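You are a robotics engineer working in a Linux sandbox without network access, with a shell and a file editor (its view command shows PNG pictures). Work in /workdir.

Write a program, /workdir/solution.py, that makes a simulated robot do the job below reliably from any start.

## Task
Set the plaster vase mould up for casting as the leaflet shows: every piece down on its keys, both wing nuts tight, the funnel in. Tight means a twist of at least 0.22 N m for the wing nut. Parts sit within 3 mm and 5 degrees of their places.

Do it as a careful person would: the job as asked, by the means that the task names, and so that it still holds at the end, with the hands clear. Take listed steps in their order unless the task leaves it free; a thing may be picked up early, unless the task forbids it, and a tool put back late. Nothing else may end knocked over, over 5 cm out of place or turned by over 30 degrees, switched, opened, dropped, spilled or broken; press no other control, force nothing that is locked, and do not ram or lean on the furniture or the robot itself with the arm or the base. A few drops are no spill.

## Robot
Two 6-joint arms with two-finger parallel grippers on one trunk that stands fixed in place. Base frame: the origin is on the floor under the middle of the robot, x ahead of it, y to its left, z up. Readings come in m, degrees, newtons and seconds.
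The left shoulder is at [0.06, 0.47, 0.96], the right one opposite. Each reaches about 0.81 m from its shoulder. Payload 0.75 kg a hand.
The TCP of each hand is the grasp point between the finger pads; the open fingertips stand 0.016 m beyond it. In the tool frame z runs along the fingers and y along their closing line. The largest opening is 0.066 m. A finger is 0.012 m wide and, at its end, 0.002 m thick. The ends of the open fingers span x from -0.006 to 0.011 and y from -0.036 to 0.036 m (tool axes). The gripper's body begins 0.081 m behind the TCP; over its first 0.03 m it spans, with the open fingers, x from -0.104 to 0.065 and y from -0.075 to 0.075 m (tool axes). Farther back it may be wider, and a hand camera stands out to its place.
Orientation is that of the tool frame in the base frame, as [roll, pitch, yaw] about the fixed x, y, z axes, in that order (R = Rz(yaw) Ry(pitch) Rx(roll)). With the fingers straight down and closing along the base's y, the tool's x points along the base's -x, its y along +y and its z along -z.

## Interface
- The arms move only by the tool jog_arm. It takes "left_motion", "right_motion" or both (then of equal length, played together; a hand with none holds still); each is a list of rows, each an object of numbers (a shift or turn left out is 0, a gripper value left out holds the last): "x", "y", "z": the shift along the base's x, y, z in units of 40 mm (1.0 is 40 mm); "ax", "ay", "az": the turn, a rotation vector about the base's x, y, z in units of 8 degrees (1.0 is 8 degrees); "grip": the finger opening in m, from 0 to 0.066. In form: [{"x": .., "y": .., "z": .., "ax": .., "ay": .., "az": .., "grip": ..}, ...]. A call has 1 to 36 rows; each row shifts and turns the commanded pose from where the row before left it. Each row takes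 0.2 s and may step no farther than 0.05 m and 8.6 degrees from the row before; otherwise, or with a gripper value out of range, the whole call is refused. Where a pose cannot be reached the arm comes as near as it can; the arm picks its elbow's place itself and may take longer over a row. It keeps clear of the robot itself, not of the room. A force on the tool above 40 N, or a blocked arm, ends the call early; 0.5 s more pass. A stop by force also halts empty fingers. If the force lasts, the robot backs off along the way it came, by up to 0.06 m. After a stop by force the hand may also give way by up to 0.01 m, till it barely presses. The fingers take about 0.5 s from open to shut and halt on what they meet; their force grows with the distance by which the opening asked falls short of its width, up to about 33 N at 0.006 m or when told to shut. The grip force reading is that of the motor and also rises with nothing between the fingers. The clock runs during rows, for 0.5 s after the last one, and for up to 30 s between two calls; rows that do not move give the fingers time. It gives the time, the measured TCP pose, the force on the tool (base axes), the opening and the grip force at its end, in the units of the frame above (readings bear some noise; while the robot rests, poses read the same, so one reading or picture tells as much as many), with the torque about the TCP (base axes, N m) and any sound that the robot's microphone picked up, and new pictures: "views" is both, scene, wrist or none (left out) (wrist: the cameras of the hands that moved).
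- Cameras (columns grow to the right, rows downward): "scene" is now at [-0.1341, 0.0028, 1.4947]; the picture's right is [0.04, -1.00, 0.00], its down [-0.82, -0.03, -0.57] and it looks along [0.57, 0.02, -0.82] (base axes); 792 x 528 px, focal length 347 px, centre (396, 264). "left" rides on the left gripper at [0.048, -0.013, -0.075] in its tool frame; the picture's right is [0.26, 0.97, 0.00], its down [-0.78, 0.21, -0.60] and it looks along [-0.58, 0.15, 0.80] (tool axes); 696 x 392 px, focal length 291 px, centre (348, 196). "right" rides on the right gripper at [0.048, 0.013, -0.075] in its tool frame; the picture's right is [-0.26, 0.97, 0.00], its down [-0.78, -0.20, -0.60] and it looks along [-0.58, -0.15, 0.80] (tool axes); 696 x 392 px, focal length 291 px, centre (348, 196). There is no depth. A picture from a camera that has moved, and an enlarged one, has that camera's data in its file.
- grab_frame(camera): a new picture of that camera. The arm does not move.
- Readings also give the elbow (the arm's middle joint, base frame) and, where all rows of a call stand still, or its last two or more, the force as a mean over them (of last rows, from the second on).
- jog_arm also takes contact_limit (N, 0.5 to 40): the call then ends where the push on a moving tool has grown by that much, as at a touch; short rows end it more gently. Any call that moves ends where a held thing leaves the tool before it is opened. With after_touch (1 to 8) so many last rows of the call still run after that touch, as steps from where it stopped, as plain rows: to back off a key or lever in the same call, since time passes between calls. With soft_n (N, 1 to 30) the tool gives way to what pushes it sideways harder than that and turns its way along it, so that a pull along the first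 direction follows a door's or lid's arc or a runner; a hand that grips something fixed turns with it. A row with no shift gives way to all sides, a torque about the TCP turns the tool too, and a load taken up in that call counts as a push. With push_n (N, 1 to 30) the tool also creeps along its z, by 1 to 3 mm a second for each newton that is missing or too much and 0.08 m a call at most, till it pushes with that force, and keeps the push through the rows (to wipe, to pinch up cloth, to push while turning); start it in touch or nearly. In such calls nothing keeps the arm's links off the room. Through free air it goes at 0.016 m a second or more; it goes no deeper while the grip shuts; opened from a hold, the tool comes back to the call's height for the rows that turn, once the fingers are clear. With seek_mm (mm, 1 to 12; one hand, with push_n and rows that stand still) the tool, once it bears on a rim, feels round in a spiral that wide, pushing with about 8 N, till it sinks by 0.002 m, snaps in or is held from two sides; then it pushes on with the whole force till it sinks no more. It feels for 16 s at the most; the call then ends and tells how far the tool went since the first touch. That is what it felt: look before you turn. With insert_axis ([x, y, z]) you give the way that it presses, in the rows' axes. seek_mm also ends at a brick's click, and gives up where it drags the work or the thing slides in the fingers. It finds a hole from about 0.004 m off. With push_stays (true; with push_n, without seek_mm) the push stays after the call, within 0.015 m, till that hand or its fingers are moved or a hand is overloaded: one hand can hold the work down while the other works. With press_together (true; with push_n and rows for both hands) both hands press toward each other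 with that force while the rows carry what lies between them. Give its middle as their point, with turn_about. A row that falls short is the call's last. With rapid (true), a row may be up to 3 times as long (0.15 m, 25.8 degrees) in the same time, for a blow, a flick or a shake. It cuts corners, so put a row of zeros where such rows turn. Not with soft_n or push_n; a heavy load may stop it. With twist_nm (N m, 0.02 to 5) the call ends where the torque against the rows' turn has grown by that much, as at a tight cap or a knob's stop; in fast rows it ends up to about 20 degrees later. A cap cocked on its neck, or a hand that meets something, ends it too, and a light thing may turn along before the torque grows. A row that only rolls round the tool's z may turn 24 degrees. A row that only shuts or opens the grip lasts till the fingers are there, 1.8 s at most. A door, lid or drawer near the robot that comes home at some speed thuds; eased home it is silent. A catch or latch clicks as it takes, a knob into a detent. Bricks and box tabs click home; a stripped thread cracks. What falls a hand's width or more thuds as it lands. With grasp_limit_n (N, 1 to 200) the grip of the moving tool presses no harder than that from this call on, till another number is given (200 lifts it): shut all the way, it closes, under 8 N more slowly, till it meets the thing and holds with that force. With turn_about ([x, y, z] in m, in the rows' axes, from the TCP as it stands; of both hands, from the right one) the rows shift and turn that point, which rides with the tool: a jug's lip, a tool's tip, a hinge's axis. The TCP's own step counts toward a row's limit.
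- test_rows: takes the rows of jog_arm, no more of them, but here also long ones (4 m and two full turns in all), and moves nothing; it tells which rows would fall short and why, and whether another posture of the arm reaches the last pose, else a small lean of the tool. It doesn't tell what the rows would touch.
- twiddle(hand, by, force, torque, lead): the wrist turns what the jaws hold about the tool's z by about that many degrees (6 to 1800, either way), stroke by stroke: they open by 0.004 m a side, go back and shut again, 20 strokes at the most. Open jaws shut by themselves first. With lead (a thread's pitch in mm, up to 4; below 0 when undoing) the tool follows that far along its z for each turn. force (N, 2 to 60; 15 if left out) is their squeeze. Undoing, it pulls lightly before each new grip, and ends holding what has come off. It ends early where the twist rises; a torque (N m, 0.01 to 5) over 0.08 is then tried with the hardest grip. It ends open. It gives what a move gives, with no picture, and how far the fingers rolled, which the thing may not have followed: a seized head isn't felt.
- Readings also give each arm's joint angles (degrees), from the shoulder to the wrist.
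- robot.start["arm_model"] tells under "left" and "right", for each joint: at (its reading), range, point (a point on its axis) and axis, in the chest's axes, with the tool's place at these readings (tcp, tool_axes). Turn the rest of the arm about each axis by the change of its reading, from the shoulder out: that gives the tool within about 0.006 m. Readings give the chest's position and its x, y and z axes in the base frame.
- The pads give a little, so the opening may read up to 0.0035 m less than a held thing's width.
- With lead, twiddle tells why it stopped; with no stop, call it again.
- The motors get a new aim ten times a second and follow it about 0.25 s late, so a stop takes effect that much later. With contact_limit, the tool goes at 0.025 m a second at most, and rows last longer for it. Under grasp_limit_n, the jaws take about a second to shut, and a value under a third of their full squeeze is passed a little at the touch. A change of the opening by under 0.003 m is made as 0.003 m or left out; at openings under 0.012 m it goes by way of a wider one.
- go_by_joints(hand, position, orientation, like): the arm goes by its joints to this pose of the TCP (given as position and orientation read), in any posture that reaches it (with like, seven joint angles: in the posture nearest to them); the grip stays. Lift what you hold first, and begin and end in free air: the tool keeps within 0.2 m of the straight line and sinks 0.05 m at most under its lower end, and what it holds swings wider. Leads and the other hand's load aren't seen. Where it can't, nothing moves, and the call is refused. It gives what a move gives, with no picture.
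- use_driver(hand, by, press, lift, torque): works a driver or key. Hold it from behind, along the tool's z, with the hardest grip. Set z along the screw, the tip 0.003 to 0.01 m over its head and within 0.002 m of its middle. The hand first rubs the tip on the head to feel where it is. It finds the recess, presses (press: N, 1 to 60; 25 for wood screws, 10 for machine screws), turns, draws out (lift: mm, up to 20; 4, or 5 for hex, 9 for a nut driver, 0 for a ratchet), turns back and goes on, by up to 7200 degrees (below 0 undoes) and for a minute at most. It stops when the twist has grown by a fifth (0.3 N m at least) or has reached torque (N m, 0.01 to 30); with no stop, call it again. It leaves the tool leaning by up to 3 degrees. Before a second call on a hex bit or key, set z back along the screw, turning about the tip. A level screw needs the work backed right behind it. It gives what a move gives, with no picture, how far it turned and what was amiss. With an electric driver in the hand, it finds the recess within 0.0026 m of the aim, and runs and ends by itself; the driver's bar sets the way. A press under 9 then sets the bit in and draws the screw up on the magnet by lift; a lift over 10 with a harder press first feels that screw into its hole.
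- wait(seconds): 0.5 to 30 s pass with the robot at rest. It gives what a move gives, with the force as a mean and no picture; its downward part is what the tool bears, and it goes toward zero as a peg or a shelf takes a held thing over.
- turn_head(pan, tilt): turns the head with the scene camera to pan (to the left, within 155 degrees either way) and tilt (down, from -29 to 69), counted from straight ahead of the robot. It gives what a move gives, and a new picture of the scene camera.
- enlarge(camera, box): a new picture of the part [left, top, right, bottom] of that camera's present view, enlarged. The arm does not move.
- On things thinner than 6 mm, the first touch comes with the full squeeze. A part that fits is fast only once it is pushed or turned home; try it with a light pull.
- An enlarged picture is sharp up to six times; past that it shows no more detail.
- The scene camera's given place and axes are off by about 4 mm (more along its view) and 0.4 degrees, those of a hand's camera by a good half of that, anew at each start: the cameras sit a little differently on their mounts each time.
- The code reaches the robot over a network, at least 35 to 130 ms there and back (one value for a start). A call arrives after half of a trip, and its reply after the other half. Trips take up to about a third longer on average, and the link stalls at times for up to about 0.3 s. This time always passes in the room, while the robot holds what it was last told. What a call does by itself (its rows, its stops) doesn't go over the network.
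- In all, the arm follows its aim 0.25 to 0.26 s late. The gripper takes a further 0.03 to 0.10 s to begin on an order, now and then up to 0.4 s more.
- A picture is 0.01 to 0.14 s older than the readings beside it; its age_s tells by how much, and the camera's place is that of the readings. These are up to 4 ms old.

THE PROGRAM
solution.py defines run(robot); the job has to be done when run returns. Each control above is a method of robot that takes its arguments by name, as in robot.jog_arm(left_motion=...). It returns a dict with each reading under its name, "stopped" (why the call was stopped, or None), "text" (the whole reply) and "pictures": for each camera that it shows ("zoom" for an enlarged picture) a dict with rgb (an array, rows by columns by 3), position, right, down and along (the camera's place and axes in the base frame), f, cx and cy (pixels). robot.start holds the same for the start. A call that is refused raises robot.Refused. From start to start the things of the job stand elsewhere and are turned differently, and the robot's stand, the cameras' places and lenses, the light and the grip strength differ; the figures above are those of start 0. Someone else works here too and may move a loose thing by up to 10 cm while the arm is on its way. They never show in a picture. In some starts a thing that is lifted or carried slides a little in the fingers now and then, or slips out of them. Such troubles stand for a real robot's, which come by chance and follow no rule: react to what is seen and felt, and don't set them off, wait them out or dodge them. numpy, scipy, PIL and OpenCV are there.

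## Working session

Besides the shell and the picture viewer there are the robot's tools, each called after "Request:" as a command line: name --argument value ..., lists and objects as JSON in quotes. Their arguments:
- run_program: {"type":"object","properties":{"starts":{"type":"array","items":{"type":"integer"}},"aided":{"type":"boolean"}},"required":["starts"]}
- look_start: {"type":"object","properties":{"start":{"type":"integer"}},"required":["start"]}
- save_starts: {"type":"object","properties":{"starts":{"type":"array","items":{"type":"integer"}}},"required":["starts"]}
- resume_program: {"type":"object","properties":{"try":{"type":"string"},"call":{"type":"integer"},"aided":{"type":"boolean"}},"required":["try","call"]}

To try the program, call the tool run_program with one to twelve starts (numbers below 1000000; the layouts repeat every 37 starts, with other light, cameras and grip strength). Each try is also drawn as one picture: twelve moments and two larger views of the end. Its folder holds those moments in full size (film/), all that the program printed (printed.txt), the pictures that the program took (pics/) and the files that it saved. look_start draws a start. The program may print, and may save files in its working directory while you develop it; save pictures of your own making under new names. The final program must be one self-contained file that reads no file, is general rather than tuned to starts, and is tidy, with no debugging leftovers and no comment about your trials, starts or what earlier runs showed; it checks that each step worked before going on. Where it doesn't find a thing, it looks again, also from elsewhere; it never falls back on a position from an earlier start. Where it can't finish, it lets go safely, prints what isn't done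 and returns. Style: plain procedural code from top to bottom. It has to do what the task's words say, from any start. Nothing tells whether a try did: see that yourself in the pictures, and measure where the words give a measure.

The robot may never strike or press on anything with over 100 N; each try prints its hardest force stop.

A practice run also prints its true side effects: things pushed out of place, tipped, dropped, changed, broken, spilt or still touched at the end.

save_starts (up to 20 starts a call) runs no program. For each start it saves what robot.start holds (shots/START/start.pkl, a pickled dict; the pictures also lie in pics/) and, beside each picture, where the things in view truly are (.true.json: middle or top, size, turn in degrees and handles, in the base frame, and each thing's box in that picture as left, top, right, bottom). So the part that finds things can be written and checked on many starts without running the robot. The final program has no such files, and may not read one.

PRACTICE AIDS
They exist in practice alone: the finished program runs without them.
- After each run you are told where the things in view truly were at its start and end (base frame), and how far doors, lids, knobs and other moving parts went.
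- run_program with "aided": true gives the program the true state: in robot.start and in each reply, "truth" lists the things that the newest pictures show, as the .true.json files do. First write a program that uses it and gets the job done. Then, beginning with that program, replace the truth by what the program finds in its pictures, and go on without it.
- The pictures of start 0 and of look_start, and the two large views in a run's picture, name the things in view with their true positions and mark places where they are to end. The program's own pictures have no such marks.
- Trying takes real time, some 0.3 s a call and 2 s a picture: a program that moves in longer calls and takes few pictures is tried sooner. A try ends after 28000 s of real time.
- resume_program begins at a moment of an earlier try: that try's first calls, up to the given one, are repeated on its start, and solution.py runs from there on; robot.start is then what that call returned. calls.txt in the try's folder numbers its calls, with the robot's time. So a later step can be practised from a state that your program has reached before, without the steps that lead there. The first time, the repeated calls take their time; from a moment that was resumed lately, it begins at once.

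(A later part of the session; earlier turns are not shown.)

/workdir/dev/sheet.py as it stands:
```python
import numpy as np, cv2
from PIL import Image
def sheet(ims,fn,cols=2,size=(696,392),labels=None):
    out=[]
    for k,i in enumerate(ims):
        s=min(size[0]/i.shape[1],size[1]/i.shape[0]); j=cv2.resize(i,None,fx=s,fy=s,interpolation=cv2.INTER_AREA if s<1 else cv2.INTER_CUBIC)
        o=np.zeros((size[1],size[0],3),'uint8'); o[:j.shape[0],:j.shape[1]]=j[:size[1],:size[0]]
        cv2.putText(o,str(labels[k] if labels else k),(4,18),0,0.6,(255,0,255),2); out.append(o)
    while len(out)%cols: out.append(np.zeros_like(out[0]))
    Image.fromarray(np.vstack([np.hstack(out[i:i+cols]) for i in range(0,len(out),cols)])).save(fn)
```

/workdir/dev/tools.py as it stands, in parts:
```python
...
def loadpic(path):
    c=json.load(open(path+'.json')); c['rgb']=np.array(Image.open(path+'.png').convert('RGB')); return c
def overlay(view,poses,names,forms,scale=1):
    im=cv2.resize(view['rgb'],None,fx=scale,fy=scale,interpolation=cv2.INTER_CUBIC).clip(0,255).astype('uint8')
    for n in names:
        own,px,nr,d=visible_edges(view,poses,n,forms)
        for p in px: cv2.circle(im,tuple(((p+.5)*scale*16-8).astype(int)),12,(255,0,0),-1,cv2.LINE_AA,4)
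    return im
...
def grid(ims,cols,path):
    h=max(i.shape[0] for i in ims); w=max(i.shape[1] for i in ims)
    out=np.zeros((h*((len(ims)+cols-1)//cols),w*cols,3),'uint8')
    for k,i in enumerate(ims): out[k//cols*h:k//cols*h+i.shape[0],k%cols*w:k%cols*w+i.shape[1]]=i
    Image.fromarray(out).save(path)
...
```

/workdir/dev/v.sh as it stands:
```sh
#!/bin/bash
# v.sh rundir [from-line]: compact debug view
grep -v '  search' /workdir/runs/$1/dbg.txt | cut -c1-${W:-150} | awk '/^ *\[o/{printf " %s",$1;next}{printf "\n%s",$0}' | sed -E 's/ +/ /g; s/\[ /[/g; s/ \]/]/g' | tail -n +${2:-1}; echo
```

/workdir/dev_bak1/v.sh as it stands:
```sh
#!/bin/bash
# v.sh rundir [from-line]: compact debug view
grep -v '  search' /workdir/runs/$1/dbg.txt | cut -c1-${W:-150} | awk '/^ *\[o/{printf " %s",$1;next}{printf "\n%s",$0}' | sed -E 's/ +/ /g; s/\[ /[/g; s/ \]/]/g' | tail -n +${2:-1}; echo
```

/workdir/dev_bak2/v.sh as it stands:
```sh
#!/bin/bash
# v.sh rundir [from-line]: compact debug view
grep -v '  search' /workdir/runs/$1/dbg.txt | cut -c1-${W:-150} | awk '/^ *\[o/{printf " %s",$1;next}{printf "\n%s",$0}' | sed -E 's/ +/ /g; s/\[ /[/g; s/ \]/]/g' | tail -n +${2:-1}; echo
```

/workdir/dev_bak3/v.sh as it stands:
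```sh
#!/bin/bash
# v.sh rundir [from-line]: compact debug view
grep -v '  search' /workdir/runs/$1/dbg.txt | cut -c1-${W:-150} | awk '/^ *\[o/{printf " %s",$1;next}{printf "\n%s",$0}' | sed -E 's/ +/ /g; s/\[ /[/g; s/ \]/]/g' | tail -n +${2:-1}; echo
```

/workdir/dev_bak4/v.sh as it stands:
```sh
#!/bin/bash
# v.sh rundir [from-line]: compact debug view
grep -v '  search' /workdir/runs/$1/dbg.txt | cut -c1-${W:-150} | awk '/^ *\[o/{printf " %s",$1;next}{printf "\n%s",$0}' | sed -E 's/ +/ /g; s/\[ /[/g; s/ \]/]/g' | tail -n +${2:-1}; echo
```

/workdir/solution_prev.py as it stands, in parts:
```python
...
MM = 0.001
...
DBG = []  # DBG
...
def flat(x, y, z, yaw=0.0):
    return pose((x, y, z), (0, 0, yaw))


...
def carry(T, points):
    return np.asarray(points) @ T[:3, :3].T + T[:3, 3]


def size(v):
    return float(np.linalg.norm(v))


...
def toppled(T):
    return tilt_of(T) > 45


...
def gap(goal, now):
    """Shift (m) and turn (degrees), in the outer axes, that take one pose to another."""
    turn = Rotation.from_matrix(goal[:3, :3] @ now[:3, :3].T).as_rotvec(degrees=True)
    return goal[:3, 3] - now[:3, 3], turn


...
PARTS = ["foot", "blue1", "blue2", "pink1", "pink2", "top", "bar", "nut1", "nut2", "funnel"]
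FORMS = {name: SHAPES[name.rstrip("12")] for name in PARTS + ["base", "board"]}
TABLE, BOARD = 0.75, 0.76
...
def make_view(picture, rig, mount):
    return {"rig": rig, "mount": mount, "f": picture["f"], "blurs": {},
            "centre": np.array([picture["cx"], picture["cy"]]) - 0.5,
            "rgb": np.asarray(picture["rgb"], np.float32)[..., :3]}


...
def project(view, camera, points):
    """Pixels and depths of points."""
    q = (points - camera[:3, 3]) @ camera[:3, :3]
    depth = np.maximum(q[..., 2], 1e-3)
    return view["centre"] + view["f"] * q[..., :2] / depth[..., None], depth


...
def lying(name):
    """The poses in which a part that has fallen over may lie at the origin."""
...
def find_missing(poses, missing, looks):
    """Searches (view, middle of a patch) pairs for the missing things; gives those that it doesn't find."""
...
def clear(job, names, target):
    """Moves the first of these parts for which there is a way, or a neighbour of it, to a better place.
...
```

Request:
run_program --starts '[74,75,76,77,78,79,80,81,82,83,84,85]' --aided true

```text
start 74: the program ran to its end; ended at 178 s after 81 calls; force stops 0; side effects: none; picture: runs/024_start74/film.png
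truly, at the start (base frame, m): mould clamp base middle [0.53, 0.08, 0.834], turned -90.0 degrees; white mould foot middle [0.39, 0.28, 0.772], turned -90.0 degrees; blue mould half middle [0.49, 0.26, 0.781], turned -90.0 degrees; blue mould half middle [0.59, 0.36, 0.781], turned 0.0 degrees; pink mould half middle [0.59, 0.26, 0.781], turned 90.0 degrees; pink mould half middle [0.49, 0.36, 0.781], turned 0.0 degrees; yellow mould top middle [0.377, -0.235, 0.768], turned -159.0 degrees; wooden clamp bar middle [0.336, 0.045, 0.766], turned -101.0 degrees; green slip funnel middle [0.578, -0.129, 0.786], turned -4.0 degrees; wing nut middle [0.598, -0.072, 0.77], turned 29.0 degrees; wing nut middle [0.337, -0.111, 0.77], turned -37.0 degrees; mould ware board middle [0.49, 0.08, 0.763], turned -90.0 degrees
truly, at the end (base frame, m): mould clamp base middle [0.53, 0.08, 0.834], turned -90.0 degrees; white mould foot middle [0.39, 0.28, 0.772], turned -90.0 degrees; blue mould half middle [0.49, 0.26, 0.781], turned -90.0 degrees; blue mould half middle [0.59, 0.36, 0.781], turned 0.0 degrees; pink mould half middle [0.59, 0.26, 0.781], turned 90.0 degrees; pink mould half middle [0.49, 0.36, 0.781], turned 0.0 degrees; yellow mould top middle [0.377, -0.235, 0.768], turned -159.0 degrees; wooden clamp bar middle [0.336, 0.045, 0.766], turned -101.0 degrees; green slip funnel middle [0.578, -0.129, 0.786], turned -4.0 degrees; wing nut middle [0.598, -0.072, 0.77], turned 29.0 degrees; wing nut middle [0.337, -0.111, 0.77], turned -37.0 degrees
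Not done: foot, blue1, blue2, pink1, pink2, top, bar, nut1, nut2, funnel.
setbacks 7 rounds 8 t 176.9

start 75: the program ran to its end; ended at 329 s after 178 calls; force stops 0; side effects: none; picture: runs/024_start75/film.png
truly, at the start (base frame, m): mould clamp base middle [0.526, 0.091, 0.834], turned -90.0 degrees; white mould foot middle [0.342, 0.229, 0.772], turned -64.0 degrees; blue mould half middle [0.485, 0.27, 0.781], turned -90.0 degrees; blue mould half middle [0.584, 0.371, 0.781], turned 0.0 degrees; pink mould half middle [0.585, 0.271, 0.781], turned 90.0 degrees; pink mould half middle [0.484, 0.37, 0.781], turned 0.0 degrees; yellow mould top middle [0.585, -0.206, 0.768], turned -3.0 degrees; wooden clamp bar middle [0.334, 0.017, 0.766], turned -98.0 degrees; green slip funnel middle [0.597, -0.062, 0.786], turned -77.0 degrees; wing nut middle [0.427, -0.095, 0.77], turned 151.0 degrees; wing nut middle [0.473, -0.211, 0.77], turned -8.0 degrees; mould ware board middle [0.486, 0.09, 0.763], turned -90.0 degrees
truly, at the end (base frame, m): mould clamp base middle [0.526, 0.091, 0.834], turned -90.0 degrees; white mould foot middle [0.342, 0.229, 0.772], turned -65.0 degrees; blue mould half middle [0.385, 0.387, 0.781], turned -179.0 degrees; blue mould half middle [0.584, 0.371, 0.781], turned 0.0 degrees; pink mould half middle [0.588, 0.27, 0.781], turned -179.0 degrees; pink mould half middle [0.484, 0.37, 0.781], turned 0.0 degrees; yellow mould top middle [0.585, -0.206, 0.768], turned -3.0 degrees; wooden clamp bar middle [0.369, -0.17, 0.766], turned -90.0 degrees; green slip funnel middle [0.597, -0.062, 0.786], turned -78.0 degrees; wing nut middle [0.427, -0.095, 0.77], turned 151.0 degrees; wing nut middle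 [0.473, -0.211, 0.77], turned -8.0 degrees
Not done: foot, blue1, blue2, pink1, pink2, top, bar, nut1, nut2, funnel.
setbacks 0 rounds 6 t 328.5

start 76: the program ran to its end; ended at 437 s after 211 calls; force stops 0; side effects: none; picture: runs/024_start76/film.png
truly, at the start (base frame, m): mould clamp base middle [0.53, 0.08, 0.834], turned -90.0 degrees; white mould foot middle [0.367, 0.248, 0.772], turned 87.0 degrees; blue mould half middle [0.49, 0.26, 0.781], turned -90.0 degrees; blue mould half middle [0.59, 0.36, 0.781], turned 0.0 degrees; pink mould half middle [0.59, 0.26, 0.781], turned 90.0 degrees; pink mould half middle [0.49, 0.36, 0.781], turned 0.0 degrees; yellow mould top middle [0.636, -0.18, 0.768], turned -178.0 degrees; wooden clamp bar middle [0.39, 0.08, 0.766], turned -90.0 degrees; green slip funnel middle [0.432, -0.143, 0.786], turned 59.0 degrees; wing nut middle [0.541, -0.215, 0.77], turned 87.0 degrees; wing nut middle [0.441, -0.209, 0.77], turned -148.0 degrees; mould ware board middle [0.49, 0.08, 0.763], turned -90.0 degrees
truly, at the end (base frame, m): mould clamp base middle [0.53, 0.08, 0.834], turned -90.0 degrees; white mould foot middle [0.367, 0.248, 0.772], turned 87.0 degrees; blue mould half middle [0.49, 0.26, 0.781], turned -90.0 degrees; blue mould half middle [0.609, 0.358, 0.781], turned -90.0 degrees; pink mould half middle [0.59, 0.26, 0.781], turned 90.0 degrees; pink mould half middle [0.491, 0.359, 0.781], turned -180.0 degrees; yellow mould top middle [0.636, -0.18, 0.768], turned -178.0 degrees; wooden clamp bar middle [0.45, -0.278, 0.766], turned -180.0 degrees; green slip funnel middle [0.432, -0.143, 0.786], turned 59.0 degrees; wing nut middle [0.541, -0.215, 0.77], turned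 87.0 degrees; wing nut middle [0.441, -0.209, 0.77], turned -148.0 degrees
Not done: foot, blue1, blue2, pink1, pink2, top, bar, nut1, nut2, funnel.
setbacks 1 rounds 8 t 436.1

start 77: the program ran to its end; ended at 654 s after 336 calls; force stops 0; side effects: none; picture: runs/024_start77/film.png
truly, at the start (base frame, m): mould clamp base middle [0.469, -0.032, 0.834], turned -15.0 degrees; white mould foot middle [0.324, 0.138, 0.772], turned -90.0 degrees; blue mould half middle [0.424, 0.118, 0.781], turned -90.0 degrees; blue mould half middle [0.523, 0.219, 0.781], turned 0.0 degrees; pink mould half middle [0.524, 0.119, 0.781], turned 90.0 degrees; pink mould half middle [0.423, 0.218, 0.781], turned 0.0 degrees; yellow mould top middle [0.521, -0.359, 0.768], turned 134.0 degrees; wooden clamp bar middle [0.325, -0.062, 0.766], turned -90.0 degrees; green slip funnel middle [0.339, -0.393, 0.786], turned -174.0 degrees; wing nut middle [0.28, -0.357, 0.77], turned -107.0 degrees; wing nut middle [0.414, -0.359, 0.77], turned -105.0 degrees; mould ware board middle [0.425, -0.062, 0.763], turned -90.0 degrees
truly, at the end (base frame, m): mould clamp base middle [0.469, -0.032, 0.834], turned -15.0 degrees; white mould foot middle [0.383, 0.137, 0.772], turned -44.0 degrees; blue mould half middle [0.387, -0.16, 0.781], turned 90.0 degrees; blue mould half middle [0.489, -0.18, 0.781], turned 91.0 degrees; pink mould half middle [0.524, 0.219, 0.781], turned 91.0 degrees; pink mould half middle [0.423, 0.218, 0.781], turned 0.0 degrees; yellow mould top middle [0.521, -0.359, 0.768], turned 134.0 degrees; wooden clamp bar middle [0.305, -0.162, 0.766], turned -89.0 degrees; green slip funnel middle [0.339, -0.393, 0.786], turned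 -174.0 degrees; wing nut middle [0.28, -0.357, 0.77], turned -107.0 degrees; wing nut middle [0.414, -0.359, 0.77], turned -105.0 degrees
Not done: foot, blue1, blue2, pink1, pink2, top, bar, nut1, nut2, funnel.
setbacks 1 rounds 12 t 653.4

start 78: the program ran to its end; ended at 346 s after 174 calls; force stops 0; side effects: none; picture: runs/024_start78/film.png
truly, at the start (base frame, m): mould clamp base middle [0.53, 0.08, 0.834], turned -90.0 degrees; white mould foot middle [0.39, 0.28, 0.772], turned -90.0 degrees; blue mould half middle [0.49, 0.26, 0.781], turned -90.0 degrees; blue mould half middle [0.59, 0.36, 0.781], turned 0.0 degrees; pink mould half middle [0.59, 0.26, 0.781], turned 90.0 degrees; pink mould half middle [0.49, 0.36, 0.781], turned 0.0 degrees; yellow mould top middle [0.59, -0.12, 0.768], turned -90.0 degrees; wooden clamp bar middle [0.39, 0.08, 0.766], turned -90.0 degrees; green slip funnel middle [0.32, 0.044, 0.776], turned 51.0 degrees; wing nut middle [0.379, -0.166, 0.77], turned -27.0 degrees; wing nut middle [0.444, -0.227, 0.77], turned -22.0 degrees; mould ware board middle [0.49, 0.08, 0.763], turned -90.0 degrees
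truly, at the end (base frame, m): mould clamp base middle [0.53, 0.08, 0.834], turned -90.0 degrees; white mould foot middle [0.39, 0.28, 0.772], turned -90.0 degrees; blue mould half middle [0.49, 0.257, 0.781], turned 0.0 degrees; blue mould half middle [0.59, 0.36, 0.781], turned 0.0 degrees; pink mould half middle [0.388, -0.101, 0.781], turned 90.0 degrees; pink mould half middle [0.49, 0.36, 0.781], turned 0.0 degrees; yellow mould top middle [0.59, -0.12, 0.768], turned -90.0 degrees; wooden clamp bar middle [0.447, 0.437, 0.766], turned 0.0 degrees; green slip funnel middle [0.32, 0.044, 0.776], turned 51.0 degrees; wing nut middle [0.379, -0.166, 0.77], turned -27.0 degrees; wing nut middle [0.444, -0.227, 0.77], turned -22.0 degrees
Not done: foot, blue1, blue2, pink1, pink2, top, bar, nut1, nut2, funnel.
setbacks 0 rounds 6 t 345.4

start 79: the program ran to its end; ended at 322 s after 170 calls; force stops 0; side effects: none; picture: runs/024_start79/film.png
truly, at the start (base frame, m): mould clamp base middle [0.434, 0.064, 0.834], turned -90.0 degrees; white mould foot middle [0.307, 0.374, 0.772], turned 85.0 degrees; blue mould half middle [0.428, 0.26, 0.781], turned -90.0 degrees; blue mould half middle [0.528, 0.36, 0.781], turned 0.0 degrees; pink mould half middle [0.528, 0.26, 0.781], turned 90.0 degrees; pink mould half middle [0.428, 0.36, 0.781], turned 0.0 degrees; yellow mould top middle [0.441, -0.217, 0.768], turned 172.0 degrees; wooden clamp bar middle [0.298, 0.107, 0.766], turned -95.0 degrees; green slip funnel middle [0.426, -0.087, 0.786], turned 31.0 degrees; wing nut middle [0.523, -0.074, 0.77], turned 145.0 degrees; wing nut middle [0.337, -0.057, 0.77], turned 149.0 degrees; mould ware board middle [0.428, 0.08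, 0.763], turned -90.0 degrees; mould leaflet middle [0.721, 0.099, 0.883], turned -88.0 degrees
truly, at the end (base frame, m): mould clamp base middle [0.434, 0.064, 0.834], turned -90.0 degrees; white mould foot middle [0.308, 0.374, 0.772], turned 85.0 degrees; blue mould half middle [0.329, 0.26, 0.781], turned 0.0 degrees; blue mould half middle [0.528, 0.36, 0.781], turned 0.0 degrees; pink mould half middle [0.526, 0.24, 0.781], turned -179.0 degrees; pink mould half middle [0.428, 0.36, 0.781], turned 0.0 degrees; yellow mould top middle [0.441, -0.217, 0.768], turned 172.0 degrees; wooden clamp bar middle [0.298, 0.107, 0.766], turned -95.0 degrees; green slip funnel middle [0.426, -0.087, 0.786], turned 31.0 degrees; wing nut middle [0.523, -0.074, 0.77], turned 145.0 degrees; wing nut middle [0.337, -0.057, 0.77], turned 149.0 degrees
Not done: foot, blue1, blue2, pink1, pink2, top, bar, nut1, nut2, funnel.
setbacks 0 rounds 6 t 321.6

start 80: the program ran to its end; ended at 735 s after 415 calls; force stops 0; side effects: none; picture: runs/024_start80/film.png
truly, at the start (base frame, m): mould clamp base middle [0.515, 0.108, 0.834], turned -90.0 degrees; white mould foot middle [0.335, 0.276, 0.772], turned -62.0 degrees; blue mould half middle [0.477, 0.288, 0.781], turned -90.0 degrees; blue mould half middle [0.577, 0.388, 0.781], turned 0.0 degrees; pink mould half middle [0.577, 0.288, 0.781], turned 90.0 degrees; pink mould half middle [0.477, 0.389, 0.781], turned 0.0 degrees; yellow mould top middle [0.558, -0.194, 0.768], turned 12.0 degrees; wooden clamp bar middle [0.422, -0.097, 0.766], turned 87.0 degrees; green slip funnel middle [0.317, -0.085, 0.786], turned 75.0 degrees; wing nut middle [0.343, -0.199, 0.77], turned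 -158.0 degrees; wing nut middle [0.372, 0.017, 0.77], turned 108.0 degrees; mould ware board middle [0.475, 0.109, 0.763], turned -90.0 degrees
truly, at the end (base frame, m): mould clamp base middle [0.429, 0.147, 0.834], turned -107.0 degrees; white mould foot middle [0.429, 0.147, 0.786], turned -107.0 degrees; blue mould half middle [0.437, 0.174, 0.813], turned 73.0 degrees; blue mould half middle [0.422, 0.119, 0.813], turned -107.0 degrees; pink mould half middle [0.422, 0.119, 0.849], turned -107.0 degrees; pink mould half middle [0.438, 0.173, 0.849], turned 73.0 degrees; yellow mould top middle [0.558, -0.194, 0.768], turned 12.0 degrees; wooden clamp bar middle [0.422, -0.097, 0.766], turned 87.0 degrees; green slip funnel middle [0.317, -0.085, 0.786], turned 75.0 degrees; wing nut middle [0.343, -0.198, 0.77], turned -158.0 degrees; wing nut middle [0.371, 0.017, 0.77], turned 108.0 degrees
Not done: top, bar, nut1, nut2, funnel.
setbacks 0 rounds 12 t 734.3

start 81: the program ran to its end; ended at 784 s after 443 calls; force stops 0; side effects: none; picture: runs/024_start81/film.png
truly, at the start (base frame, m): mould clamp base middle [0.475, -0.056, 0.834], turned -90.0 degrees; white mould foot middle [0.328, 0.191, 0.772], turned 89.0 degrees; blue mould half middle [0.434, 0.123, 0.781], turned -90.0 degrees; blue mould half middle [0.534, 0.224, 0.781], turned 0.0 degrees; pink mould half middle [0.534, 0.124, 0.781], turned 90.0 degrees; pink mould half middle [0.434, 0.223, 0.781], turned 0.0 degrees; yellow mould top middle [0.56, -0.336, 0.768], turned 86.0 degrees; wooden clamp bar middle [0.335, -0.033, 0.766], turned 121.0 degrees; green slip funnel middle [0.446, -0.316, 0.786], turned -14.0 degrees; wing nut middle [0.572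, -0.162, 0.77], turned 129.0 degrees; wing nut middle [0.569, -0.091, 0.77], turned -157.0 degrees; mould ware board middle [0.435, -0.057, 0.763], turned -90.0 degrees; mould leaflet middle [0.72, -0.057, 0.883], turned -93.0 degrees
truly, at the end (base frame, m): mould clamp base middle [0.391, -0.019, 0.834], turned -90.0 degrees; white mould foot middle [0.391, -0.02, 0.786], turned 90.0 degrees; blue mould half middle [0.392, -0.048, 0.813], turned -91.0 degrees; blue mould half middle [0.391, 0.008, 0.813], turned 90.0 degrees; pink mould half middle [0.392, 0.009, 0.849], turned 90.0 degrees; pink mould half middle [0.437, 0.265, 0.779], turned -83.0 degrees; yellow mould top middle [0.56, -0.336, 0.768], turned 86.0 degrees; wooden clamp bar middle [0.337, -0.235, 0.766], turned 91.0 degrees; green slip funnel middle [0.446, -0.316, 0.786], turned -14.0 degrees; wing nut middle [0.572, -0.162, 0.77], turned 129.0 degrees; wing nut middle [0.569, -0.091, 0.77], turned -157.0 degrees
Not done: pink2, top, bar, nut1, nut2, funnel.
setbacks 14 rounds 25 t 765.1

start 82: the program ran to its end; ended at 401 s after 195 calls; force stops 0; side effects: none; picture: runs/024_start82/film.png
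truly, at the start (base frame, m): mould clamp base middle [0.478, 0.008, 0.834], turned 96.0 degrees; white mould foot middle [0.358, 0.321, 0.772], turned 158.0 degrees; blue mould half middle [0.485, 0.201, 0.781], turned -91.0 degrees; blue mould half middle [0.587, 0.299, 0.781], turned -1.0 degrees; pink mould half middle [0.585, 0.199, 0.781], turned 89.0 degrees; pink mould half middle [0.487, 0.301, 0.781], turned -1.0 degrees; yellow mould top middle [0.576, -0.181, 0.768], turned -91.0 degrees; wooden clamp bar middle [0.357, 0.104, 0.766], turned -95.0 degrees; green slip funnel middle [0.411, -0.147, 0.786], turned 34.0 degrees; wing nut middle [0.322, -0.236, 0.77], turned 120.0 degrees; wing nut middle [0.495, -0.251, 0.77], turned -13.0 degrees; mould ware board middle [0.48, 0.021, 0.763], turned -91.0 degrees
truly, at the end (base frame, m): mould clamp base middle [0.478, 0.008, 0.834], turned 96.0 degrees; white mould foot middle [0.358, 0.321, 0.772], turned 158.0 degrees; blue mould half middle [0.507, 0.178, 0.781], turned -91.0 degrees; blue mould half middle [0.587, 0.299, 0.781], turned -1.0 degrees; pink mould half middle [0.404, 0.18, 0.781], turned 89.0 degrees; pink mould half middle [0.487, 0.301, 0.781], turned -1.0 degrees; yellow mould top middle [0.576, -0.181, 0.768], turned -91.0 degrees; wooden clamp bar middle [0.527, 0.378, 0.766], turned -1.0 degrees; green slip funnel middle [0.412, -0.147, 0.786], turned 34.0 degrees; wing nut middle [0.322, -0.236, 0.77], turned 120.0 degrees; wing nut middle [0.495, -0.251, 0.77], turned -13.0 degrees
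Not done: foot, blue1, blue2, pink1, pink2, top, bar, nut1, nut2, funnel.
setbacks 1 rounds 7 t 400.2

start 83: the program ran to its end; ended at 333 s after 174 calls; force stops 0; side effects: none; picture: runs/024_start83/film.png
truly, at the start (base frame, m): mould clamp base middle [0.48, -0.07, 0.834], turned -90.0 degrees; white mould foot middle [0.322, 0.141, 0.772], turned 101.0 degrees; blue mould half middle [0.44, 0.11, 0.781], turned -90.0 degrees; blue mould half middle [0.54, 0.21, 0.781], turned 0.0 degrees; pink mould half middle [0.54, 0.11, 0.781], turned 90.0 degrees; pink mould half middle [0.44, 0.21, 0.781], turned 0.0 degrees; yellow mould top middle [0.342, -0.393, 0.768], turned -172.0 degrees; wooden clamp bar middle [0.328, -0.058, 0.766], turned -56.0 degrees; green slip funnel middle [0.453, -0.394, 0.786], turned -163.0 degrees; wing nut middle [0.296, -0.321, 0.77], turned -41.0 degrees; wing nut middle [0.385, -0.213, 0.77], turned -164.0 degrees; mould ware board middle [0.44, -0.07, 0.763], turned -90.0 degrees; mould leaflet middle [0.737, -0.03, 0.883], turned -94.0 degrees
truly, at the end (base frame, m): mould clamp base middle [0.48, -0.07, 0.834], turned -90.0 degrees; white mould foot middle [0.322, 0.141, 0.772], turned 100.0 degrees; blue mould half middle [0.44, 0.11, 0.781], turned -90.0 degrees; blue mould half middle [0.54, 0.268, 0.781], turned -45.0 degrees; pink mould half middle [0.56, 0.11, 0.781], turned 91.0 degrees; pink mould half middle [0.44, 0.21, 0.781], turned 0.0 degrees; yellow mould top middle [0.342, -0.393, 0.768], turned -172.0 degrees; wooden clamp bar middle [0.54, -0.309, 0.766], turned -90.0 degrees; green slip funnel middle [0.453, -0.394, 0.786], turned -163.0 degrees; wing nut middle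 [0.296, -0.321, 0.77], turned -41.0 degrees; wing nut middle [0.385, -0.213, 0.77], turned -164.0 degrees
Not done: foot, blue1, blue2, pink1, pink2, top, bar, nut1, nut2, funnel.
setbacks 0 rounds 6 t 332.0

start 84: the program ran to its end; ended at 332 s after 176 calls; force stops 0; side effects: none; picture: runs/024_start84/film.png
truly, at the start (base frame, m): mould clamp base middle [0.471, 0.04, 0.834], turned -90.0 degrees; white mould foot middle [0.286, 0.264, 0.772], turned 78.0 degrees; blue mould half middle [0.429, 0.219, 0.781], turned -90.0 degrees; blue mould half middle [0.529, 0.32, 0.781], turned 0.0 degrees; pink mould half middle [0.529, 0.22, 0.781], turned 90.0 degrees; pink mould half middle [0.429, 0.319, 0.781], turned 0.0 degrees; yellow mould top middle [0.522, -0.258, 0.768], turned -103.0 degrees; wooden clamp bar middle [0.358, 0.055, 0.766], turned 89.0 degrees; green slip funnel middle [0.605, -0.228, 0.776], turned 18.0 degrees; wing nut middle [0.291, 0.054, 0.77], turned 160.0 degrees; wing nut middle [0.289, -0.138, 0.77], turned 110.0 degrees; mould ware board middle [0.431, 0.04, 0.763], turned -90.0 degrees; mould leaflet middle [0.715, 0.046, 0.883], turned -88.0 degrees
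truly, at the end (base frame, m): mould clamp base middle [0.471, 0.04, 0.834], turned -90.0 degrees; white mould foot middle [0.286, 0.264, 0.772], turned 78.0 degrees; blue mould half middle [0.429, 0.219, 0.781], turned -90.0 degrees; blue mould half middle [0.549, 0.359, 0.781], turned -179.0 degrees; pink mould half middle [0.549, 0.198, 0.781], turned 91.0 degrees; pink mould half middle [0.429, 0.319, 0.781], turned 0.0 degrees; yellow mould top middle [0.522, -0.258, 0.768], turned -103.0 degrees; wooden clamp bar middle [0.353, -0.202, 0.766], turned 90.0 degrees; green slip funnel middle [0.605, -0.228, 0.776], turned 18.0 degrees; wing nut middle [0.291, 0.054, 0.77], turned 160.0 degrees; wing nut middle [0.289, -0.138, 0.77], turned 110.0 degrees
Not done: foot, blue1, blue2, pink1, pink2, top, bar, nut1, nut2, funnel.
setbacks 0 rounds 6 t 331.5

start 85: the program ran to its end; ended at 334 s after 175 calls; force stops 0; side effects: none; picture: runs/024_start85/film.png
truly, at the start (base frame, m): mould clamp base middle [0.526, 0.096, 0.834], turned -90.0 degrees; white mould foot middle [0.389, 0.427, 0.772], turned -94.0 degrees; blue mould half middle [0.487, 0.276, 0.781], turned -90.0 degrees; blue mould half middle [0.588, 0.375, 0.781], turned 0.0 degrees; pink mould half middle [0.587, 0.276, 0.781], turned 90.0 degrees; pink mould half middle [0.488, 0.376, 0.781], turned 0.0 degrees; yellow mould top middle [0.349, -0.223, 0.768], turned -66.0 degrees; wooden clamp bar middle [0.386, 0.097, 0.766], turned -90.0 degrees; green slip funnel middle [0.467, -0.078, 0.786], turned 134.0 degrees; wing nut middle [0.538, -0.183, 0.77], turned -179.0 degrees; wing nut middle [0.466, -0.216, 0.77], turned 170.0 degrees; mould ware board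 middle [0.486, 0.096, 0.763], turned -90.0 degrees
truly, at the end (base frame, m): mould clamp base middle [0.526, 0.096, 0.834], turned -90.0 degrees; white mould foot middle [0.389, 0.427, 0.772], turned -94.0 degrees; blue mould half middle [0.488, 0.276, 0.781], turned -90.0 degrees; blue mould half middle [0.593, 0.435, 0.781], turned 45.0 degrees; pink mould half middle [0.609, 0.254, 0.781], turned -1.0 degrees; pink mould half middle [0.488, 0.376, 0.781], turned 0.0 degrees; yellow mould top middle [0.349, -0.223, 0.768], turned -66.0 degrees; wooden clamp bar middle [0.545, -0.263, 0.766], turned 180.0 degrees; green slip funnel middle [0.467, -0.078, 0.786], turned 134.0 degrees; wing nut middle [0.538, -0.183, 0.77], turned -179.0 degrees; wing nut middle [0.466, -0.216, 0.77], turned 170.0 degrees
Not done: foot, blue1, blue2, pink1, pink2, top, bar, nut1, nut2, funnel.
setbacks 0 rounds 6 t 333.0
```

```bash
cd /workdir/dev; W=170 ./v.sh 024_start74 | head -24 | cut -c1-170;  for s in 75 76 77 78 79 80 81 82 83 84 85; do echo "== $s"; grep -E "TOPPLED|FERRY (blue|pink)|SETBACK|LOST|PUT|STOPPED|SOUND|SEAT pink|search (blue|pink)" ../runs/024_start$s/dbg.txt | sed -n '5,$p' | sed -E 's/ +/ /g; s/\(array.*//; s/search //; s/FERRY/F/; s/left //; s/\[ ?0\.[0-9]+ +-?0\.[0-9]* *\] //' | head -42 | tr '\n' ';' | cut -c1-620; echo; done
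```

```text
mount left 0.94 [-0.77 1.65 0.43] [-0.07 0.08 -0.08] [o001]
mount right 0.94 [-2.6 -2.08 0.45] [0.13 0.01 0.01] [o002]
CALL 22 ['foot'] missing [] 51.6
TOPPLE blue2 left [0.504 0.24 0.788] [[0.0, -0.0, -1.0], [-0.0, 1.0, -0.0], [1.0, 0.0, 0.0]] 51.6
 thing [0. 0. 0.] [0. 0. 0.] foot:0.73/131 blue1:0.97/99 pink2:0.96/183 board:1.00/283 [o003]
 sight 0.0 [-3.5 -5.4 8.1] [2.9 -3.6 -0.8] off [-3.5 -5.4 8.1] [2.9 -3.6 -0.8] L
SETBACK 1 foot 60.4
CALL 30 ['foot'] missing [] 68.8
TOPPLE blue2 left [0.504 0.24 0.788] [[0.0, -0.0, -1.0], [-0.0, 1.0, -0.0], [1.0, 0.0, 0.0]] 68.8
 thing [0. 0. 0.] [0. 0. 0.] foot:0.62/139 blue1:0.96/99 pink2:0.97/183 board:1.00/284 [o004]
 sight 0.0 [-3.5 -5.1 8.] [2.9 -3.6 -0.7] off [-3.5 -5.1 8.] [2.9 -3.6 -0.7] L
SETBACK 2 foot 78.3
CALL 38 ['foot'] missing [] 86.8
TOPPLE blue2 left [0.504 0.24 0.788] [[0.0, -0.0, -1.0], [-0.0, 1.0, -0.0], [1.0, 0.0, 0.0]] 86.8
 thing [0. 0. 0.] [0. 0. 0.] foot:0.69/136 blue1:0.98/97 pink2:0.97/179 board:1.00/282 [o005]
 sight 0.0 [-3.8 -5.3 8.1] [3. -3.6 -0.8] off [-3.8 -5.3 8.1] [3. -3.6 -0.8] L
SETBACK 3 foot 96.3
CALL 46 ['foot'] missing [] 104.7
TOPPLE blue2 left [0.504 0.24 0.788] [[0.0, -0.0, -1.0], [-0.0, 1.0, -0.0], [1.0, 0.0, 0.0]] 104.7
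 thing [0. 0. 0.] [0. 0. 0.] foot:0.71/139 blue1:0.95/102 pink2:0.97/184 board:1.00/285 [o006]
 sight 0.0 [-3.7 -5.3 8.1] [3. -3.7 -0.8] off [-3.7 -5.3 8.1] [3. -3.7 -0.8] L
SETBACK 4 foot 114.2
CALL 54 ['foot'] missing [] 122.8
== 75
TOPPLED blue1 3;TOPPLED pink1 1;F blue1 6.3 [0. 0. 1.] 223.9;F pink1 5.5 [0. 0. 1.] 274.9;

== 76
TOPPLED blue1 0;TOPPLED pink2 3;SETBACK 1 foot 194.6;F blue1 7.7 [-0. 0. 1.] 326.2;F pink2 6.3 [-0. -0. 1.] 382.6;

== 77
TOPPLED blue2 0;TOPPLED pink1 1;STOPPED 250.5 stopped in row 11 (right hand): the held thing the tool; the commanded pose is now the measured one [];SETBACK 1 foot 250.5;LOST bar [ 0.3054 -0.1466 0.8062] 0.0 250.5;F blue2 5.9 [-0. 0. 1.] 330.6;F blue2 0.4 [-0. -0. 1.] 380.6;F blue2 right 0.7 [0. 0. 1.] 432.5;F blue1 0.3 [-0. -0. 1.] 488.7;F blue1 right 0.6 [0. 0. 1.] 543.0;F pink1 5.6 [0. 0. 1.] 599.8;

== 78
TOPPLED blue2 0;TOPPLED pink1 1;F blue2 6.6 [-0. 0. 1.] 231.3;F pink1 7.8 [0. 0. 1.] 287.4;

== 79
TOPPLED blue2 3;TOPPLED pink1 1;F blue2 6.6 [0. 0. 1.] 157.1;F blue2 0.0 [0. 0. 1.] 229.4;F pink1 5.6 [-0. -0. 1.] 271.0;

== 80
 blue2 0.24 ; blue2 0.44 ; blue2 0.42 ; pink1 0.79 ; pink1 0.49 ; pink1 0.43 ; pink1 0.54 ; pink1 0.42 ; pink1 0.45 ; pink2 0.77 ; pink2 0.49 ; pink2 0.43 ; pink2 0.54 ; pink2 0.42 ; pink2 0.33 ;TOPPLED blue1 0;TOPPLED blue1 4;TOPPLED pink2 1;F blue1 44.4 [-1. 0. 0.] 217.2;F blue1 4.7 [-0. -0. 1.] 284.0;F blue1 0.0 [-0. -0. 1.] 337.2;SEAT pink1 0.3 626.0;SEAT pink2 5.2 672.6;

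== 81
SETBACK 1 foot 64.3; blue1 0.97 ;TOPPLED blue1 3;TOPPLED pink2 2;TOPPLED pink2 4; pink2 0.51 ; pink2 0.4 ; pink2 0.47 ; pink2 0.45 ; pink2 0.47 ; pink2 0.56 ; pink2 0.68 ; pink2 0.5 ; pink2 0.5 ; pink2 0.46 ; pink2 0.45 ; pink2 0.62 ; pink2 None False; pink2 0.26 ; pink2 0.33 ; pink2 0.37 ; pink2 0.32 ; pink2 0.28 ; pink2 None False; pink2 0.51 ; pink2 0.5 ; pink2 0.33 ; pink2 0.39 ; pink2 None False; pink2 0.53 ; pink2 0.37 ; pink2 0.42 ; pink2 0.41 ; pink2 0.37 ; pink2 0.69 ; pink2 0.48 ; pink2 0.22 ; pink2 0.55 ; pink2 0.25 ; pink2 0.59 ; pink2 0.49 ; pink2 0.45 ;

== 82
TOPPLED blue1 3;TOPPLED pink2 1;STOPPED 204.8 stopped in row 8 (hand): the held thing left the tool; the commanded pose is now the measured one [];SETBACK 1 foot 204.8;LOST bar [0.355 0.115 0.8594] 0.0 204.8;F blue1 6.1 [-0. -0. 1.] 288.9;F pink2 6.6 [0. 0. 1.] 344.6;

== 83
TOPPLED blue1 0;TOPPLED pink1 2;F blue1 7.0 [-0. -0. 1.] 229.4;F pink1 6.9 [0. 0. 1.] 280.9;

== 84
TOPPLED blue2 3;TOPPLED pink1 1;F blue2 6.2 [ 0. -0. 1.] 227.1;F pink1 5.5 [0. 0. 1.] 277.7;

== 85
TOPPLED blue2 2;TOPPLED pink2 2;F blue2 6.1 [-0. 0. 1.] 228.0;F pink2 6.0 [-0. -0. 1.] 278.8;
```

```bash
cd /workdir/dev; cat > t_top.py <<'E'
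import os; os.environ['OMP_NUM_THREADS']='1'
exec(open('/workdir/dev/tools.py').read())
ims=[]
for s in sys.argv[1:]:
    d=f'/workdir/runs/024_start{s}/'
    pics=sorted((os.path.basename(p)[:-4] for p in glob.glob(d+'pics/*.png')),key=lambda p:int(p.split('_')[0]))
    zs={int(p.split('_')[0]):p for p in pics if p.endswith('zoom')}
    firsts=[n for n in zs if n-1 not in zs and n+1 in zs and n+2 in zs]
    sts=[pickle.load(open(f,'rb')) for f in sorted(glob.glob(d+'state_*.pkl'),key=lambda f:int(f[:-4].split('_')[-1]))]
    seen=set()
    for n,st in zip(firsts,sts):
        for name in PARTS[1:5]:
            T=st['poses'].get(name)
            if T is None: key=(name,'none')
            elif toppled(T): key=(name,tuple((T[:2,3]*30).round()),tuple(T[2,:3].round()))
            else: continue
            if key in seen: continue
            seen.add(key)
            tiles=[make_view(loadpic(d+'pics/'+zs[n+k]),'head',np.eye(4)) for k in range(3)]
            poses={k:v for k,v in st['poses'].items() if k!=name}; DBG.clear()
            left=find_missing(poses,[name],[(t,(.48,y)) for t,y in zip(tiles,(.28,0,-.28))])
            k=None if T is None else int(np.argmax([r[2,:3]@T[2,:3] for r in lying(name)]))
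            print(s,name,k,[x.split()[2] for x in DBG],'MISSING' if left else 'found' if T is None else 'off %.0f mm %.0f deg'%(size(gap(T,poses[name])[0])/MM,size(gap(T,poses[name])[1])),flush=True)
            if T is None: T=poses.get(name,flat(.437,.275,BOARD))
            P=poses|{name:poses.get(name,T)}; tile=tiles[0 if T[1,3]>.14 else 1]
            im=overlay(tile,P,[name]*(not left),FORMS,2); px=project(tile,poses['head'],carry(T,[[0,0,.018]]))[0][0].astype(int)*2
            ims.append(im[max(0,px[1]-120):px[1]+120,max(0,px[0]-120):px[0]+120])
pickle.dump(ims,open('/tmp/ims_%s.pkl'%sys.argv[1],'wb'))
E
cat > g.py <<'E'
exec(open('/workdir/dev/tools.py').read())
grid(sum((pickle.load(open(f'/tmp/ims_{k}.pkl','rb')) for k in sys.argv[1:]),[]),7,'/tmp/a.png')
E
(python3 t_top.py 75 76 77 78 79 > /tmp/m1.txt 2>&1 & python3 t_top.py 80 81 82 83 84 85 > /tmp/m2.txt 2>&1; wait); cat /tmp/m1.txt /tmp/m2.txt | tr -d "',"; python3 g.py 75 80
```

```text
75 blue1 3 [0.35 0.74 0.76 0.77 0.92 0.45] off 1 mm 0 deg
75 pink1 1 [0.43 0.79 0.96 0.82 0.85 0.48] off 1 mm 0 deg
76 blue1 0 [0.43 0.99 0.38 0.29 0.3 0.3] off 2 mm 0 deg
76 pink2 3 [0.41 0.69 0.69 0.72 0.98 0.39] off 2 mm 0 deg
77 blue2 0 [0.41 0.96 0.71 0.3 0.62 None] off 0 mm 0 deg
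77 pink1 1 [0.61 0.76 0.99 0.75 0.75 0.6] off 0 mm 0 deg
78 blue2 0 [0.3 0.92 0.48 0.49 0.56 0.26] off 1 mm 0 deg
78 pink1 1 [0.59 0.78 0.93 0.76 0.8 0.43] off 1 mm 0 deg
79 blue2 3 [0.51 0.8 0.79 0.71 0.99 0.44] off 1 mm 0 deg
79 pink1 1 [0.45 0.8 0.98 0.8 0.85 0.49] off 1 mm 0 deg
80 blue1 0 [None 0.99 0.34 0.34 0.4 0.36] off 0 mm 1 deg
80 blue1 4 [0.7 0.58 0.45 0.4 0.48 0.99] off 0 mm 1 deg
80 pink2 1 [0.4 0.82 0.96 0.83 0.87 0.36] off 2 mm 1 deg
80 blue1 0 [0.28 1.0 0.91 0.98 0.88 0.43] off 1 mm 1 deg
81 blue1 3 [0.43 0.72 0.76 0.82 0.98 0.51] off 1 mm 0 deg
81 pink2 2 [0.52 0.75 0.75 0.95 0.75 0.56] off 1 mm 0 deg
81 pink2 0 [0.51 0.4 0.47 0.45 0.47 0.56] MISSING
81 pink2 0 [0.51 0.79 0.41 0.45 0.39 0.56] off 0 mm 0 deg
82 blue1 3 [0.4 0.69 0.7 0.73 0.93 0.46] off 0 mm 0 deg
82 pink2 1 [0.57 0.79 0.98 0.74 0.74 0.48] off 1 mm 0 deg
83 blue1 0 [0.37 0.91 0.68 0.58 0.6 0.37] off 0 mm 0 deg
83 pink1 2 [0.52 0.81 0.77 0.89 0.79 0.53] off 0 mm 0 deg
84 blue2 3 [0.52 0.72 0.74 0.67 0.94 0.46] off 0 mm 0 deg
84 pink1 1 [0.51 0.78 0.99 0.74 0.74 0.57] off 0 mm 0 deg
85 blue2 2 [0.5 0.71 0.81 0.93 0.76 0.49] off 2 mm 0 deg
85 pink2 2 [0.37 0.74 0.76 0.94 0.75 0.4] off 2 mm 0 deg
```

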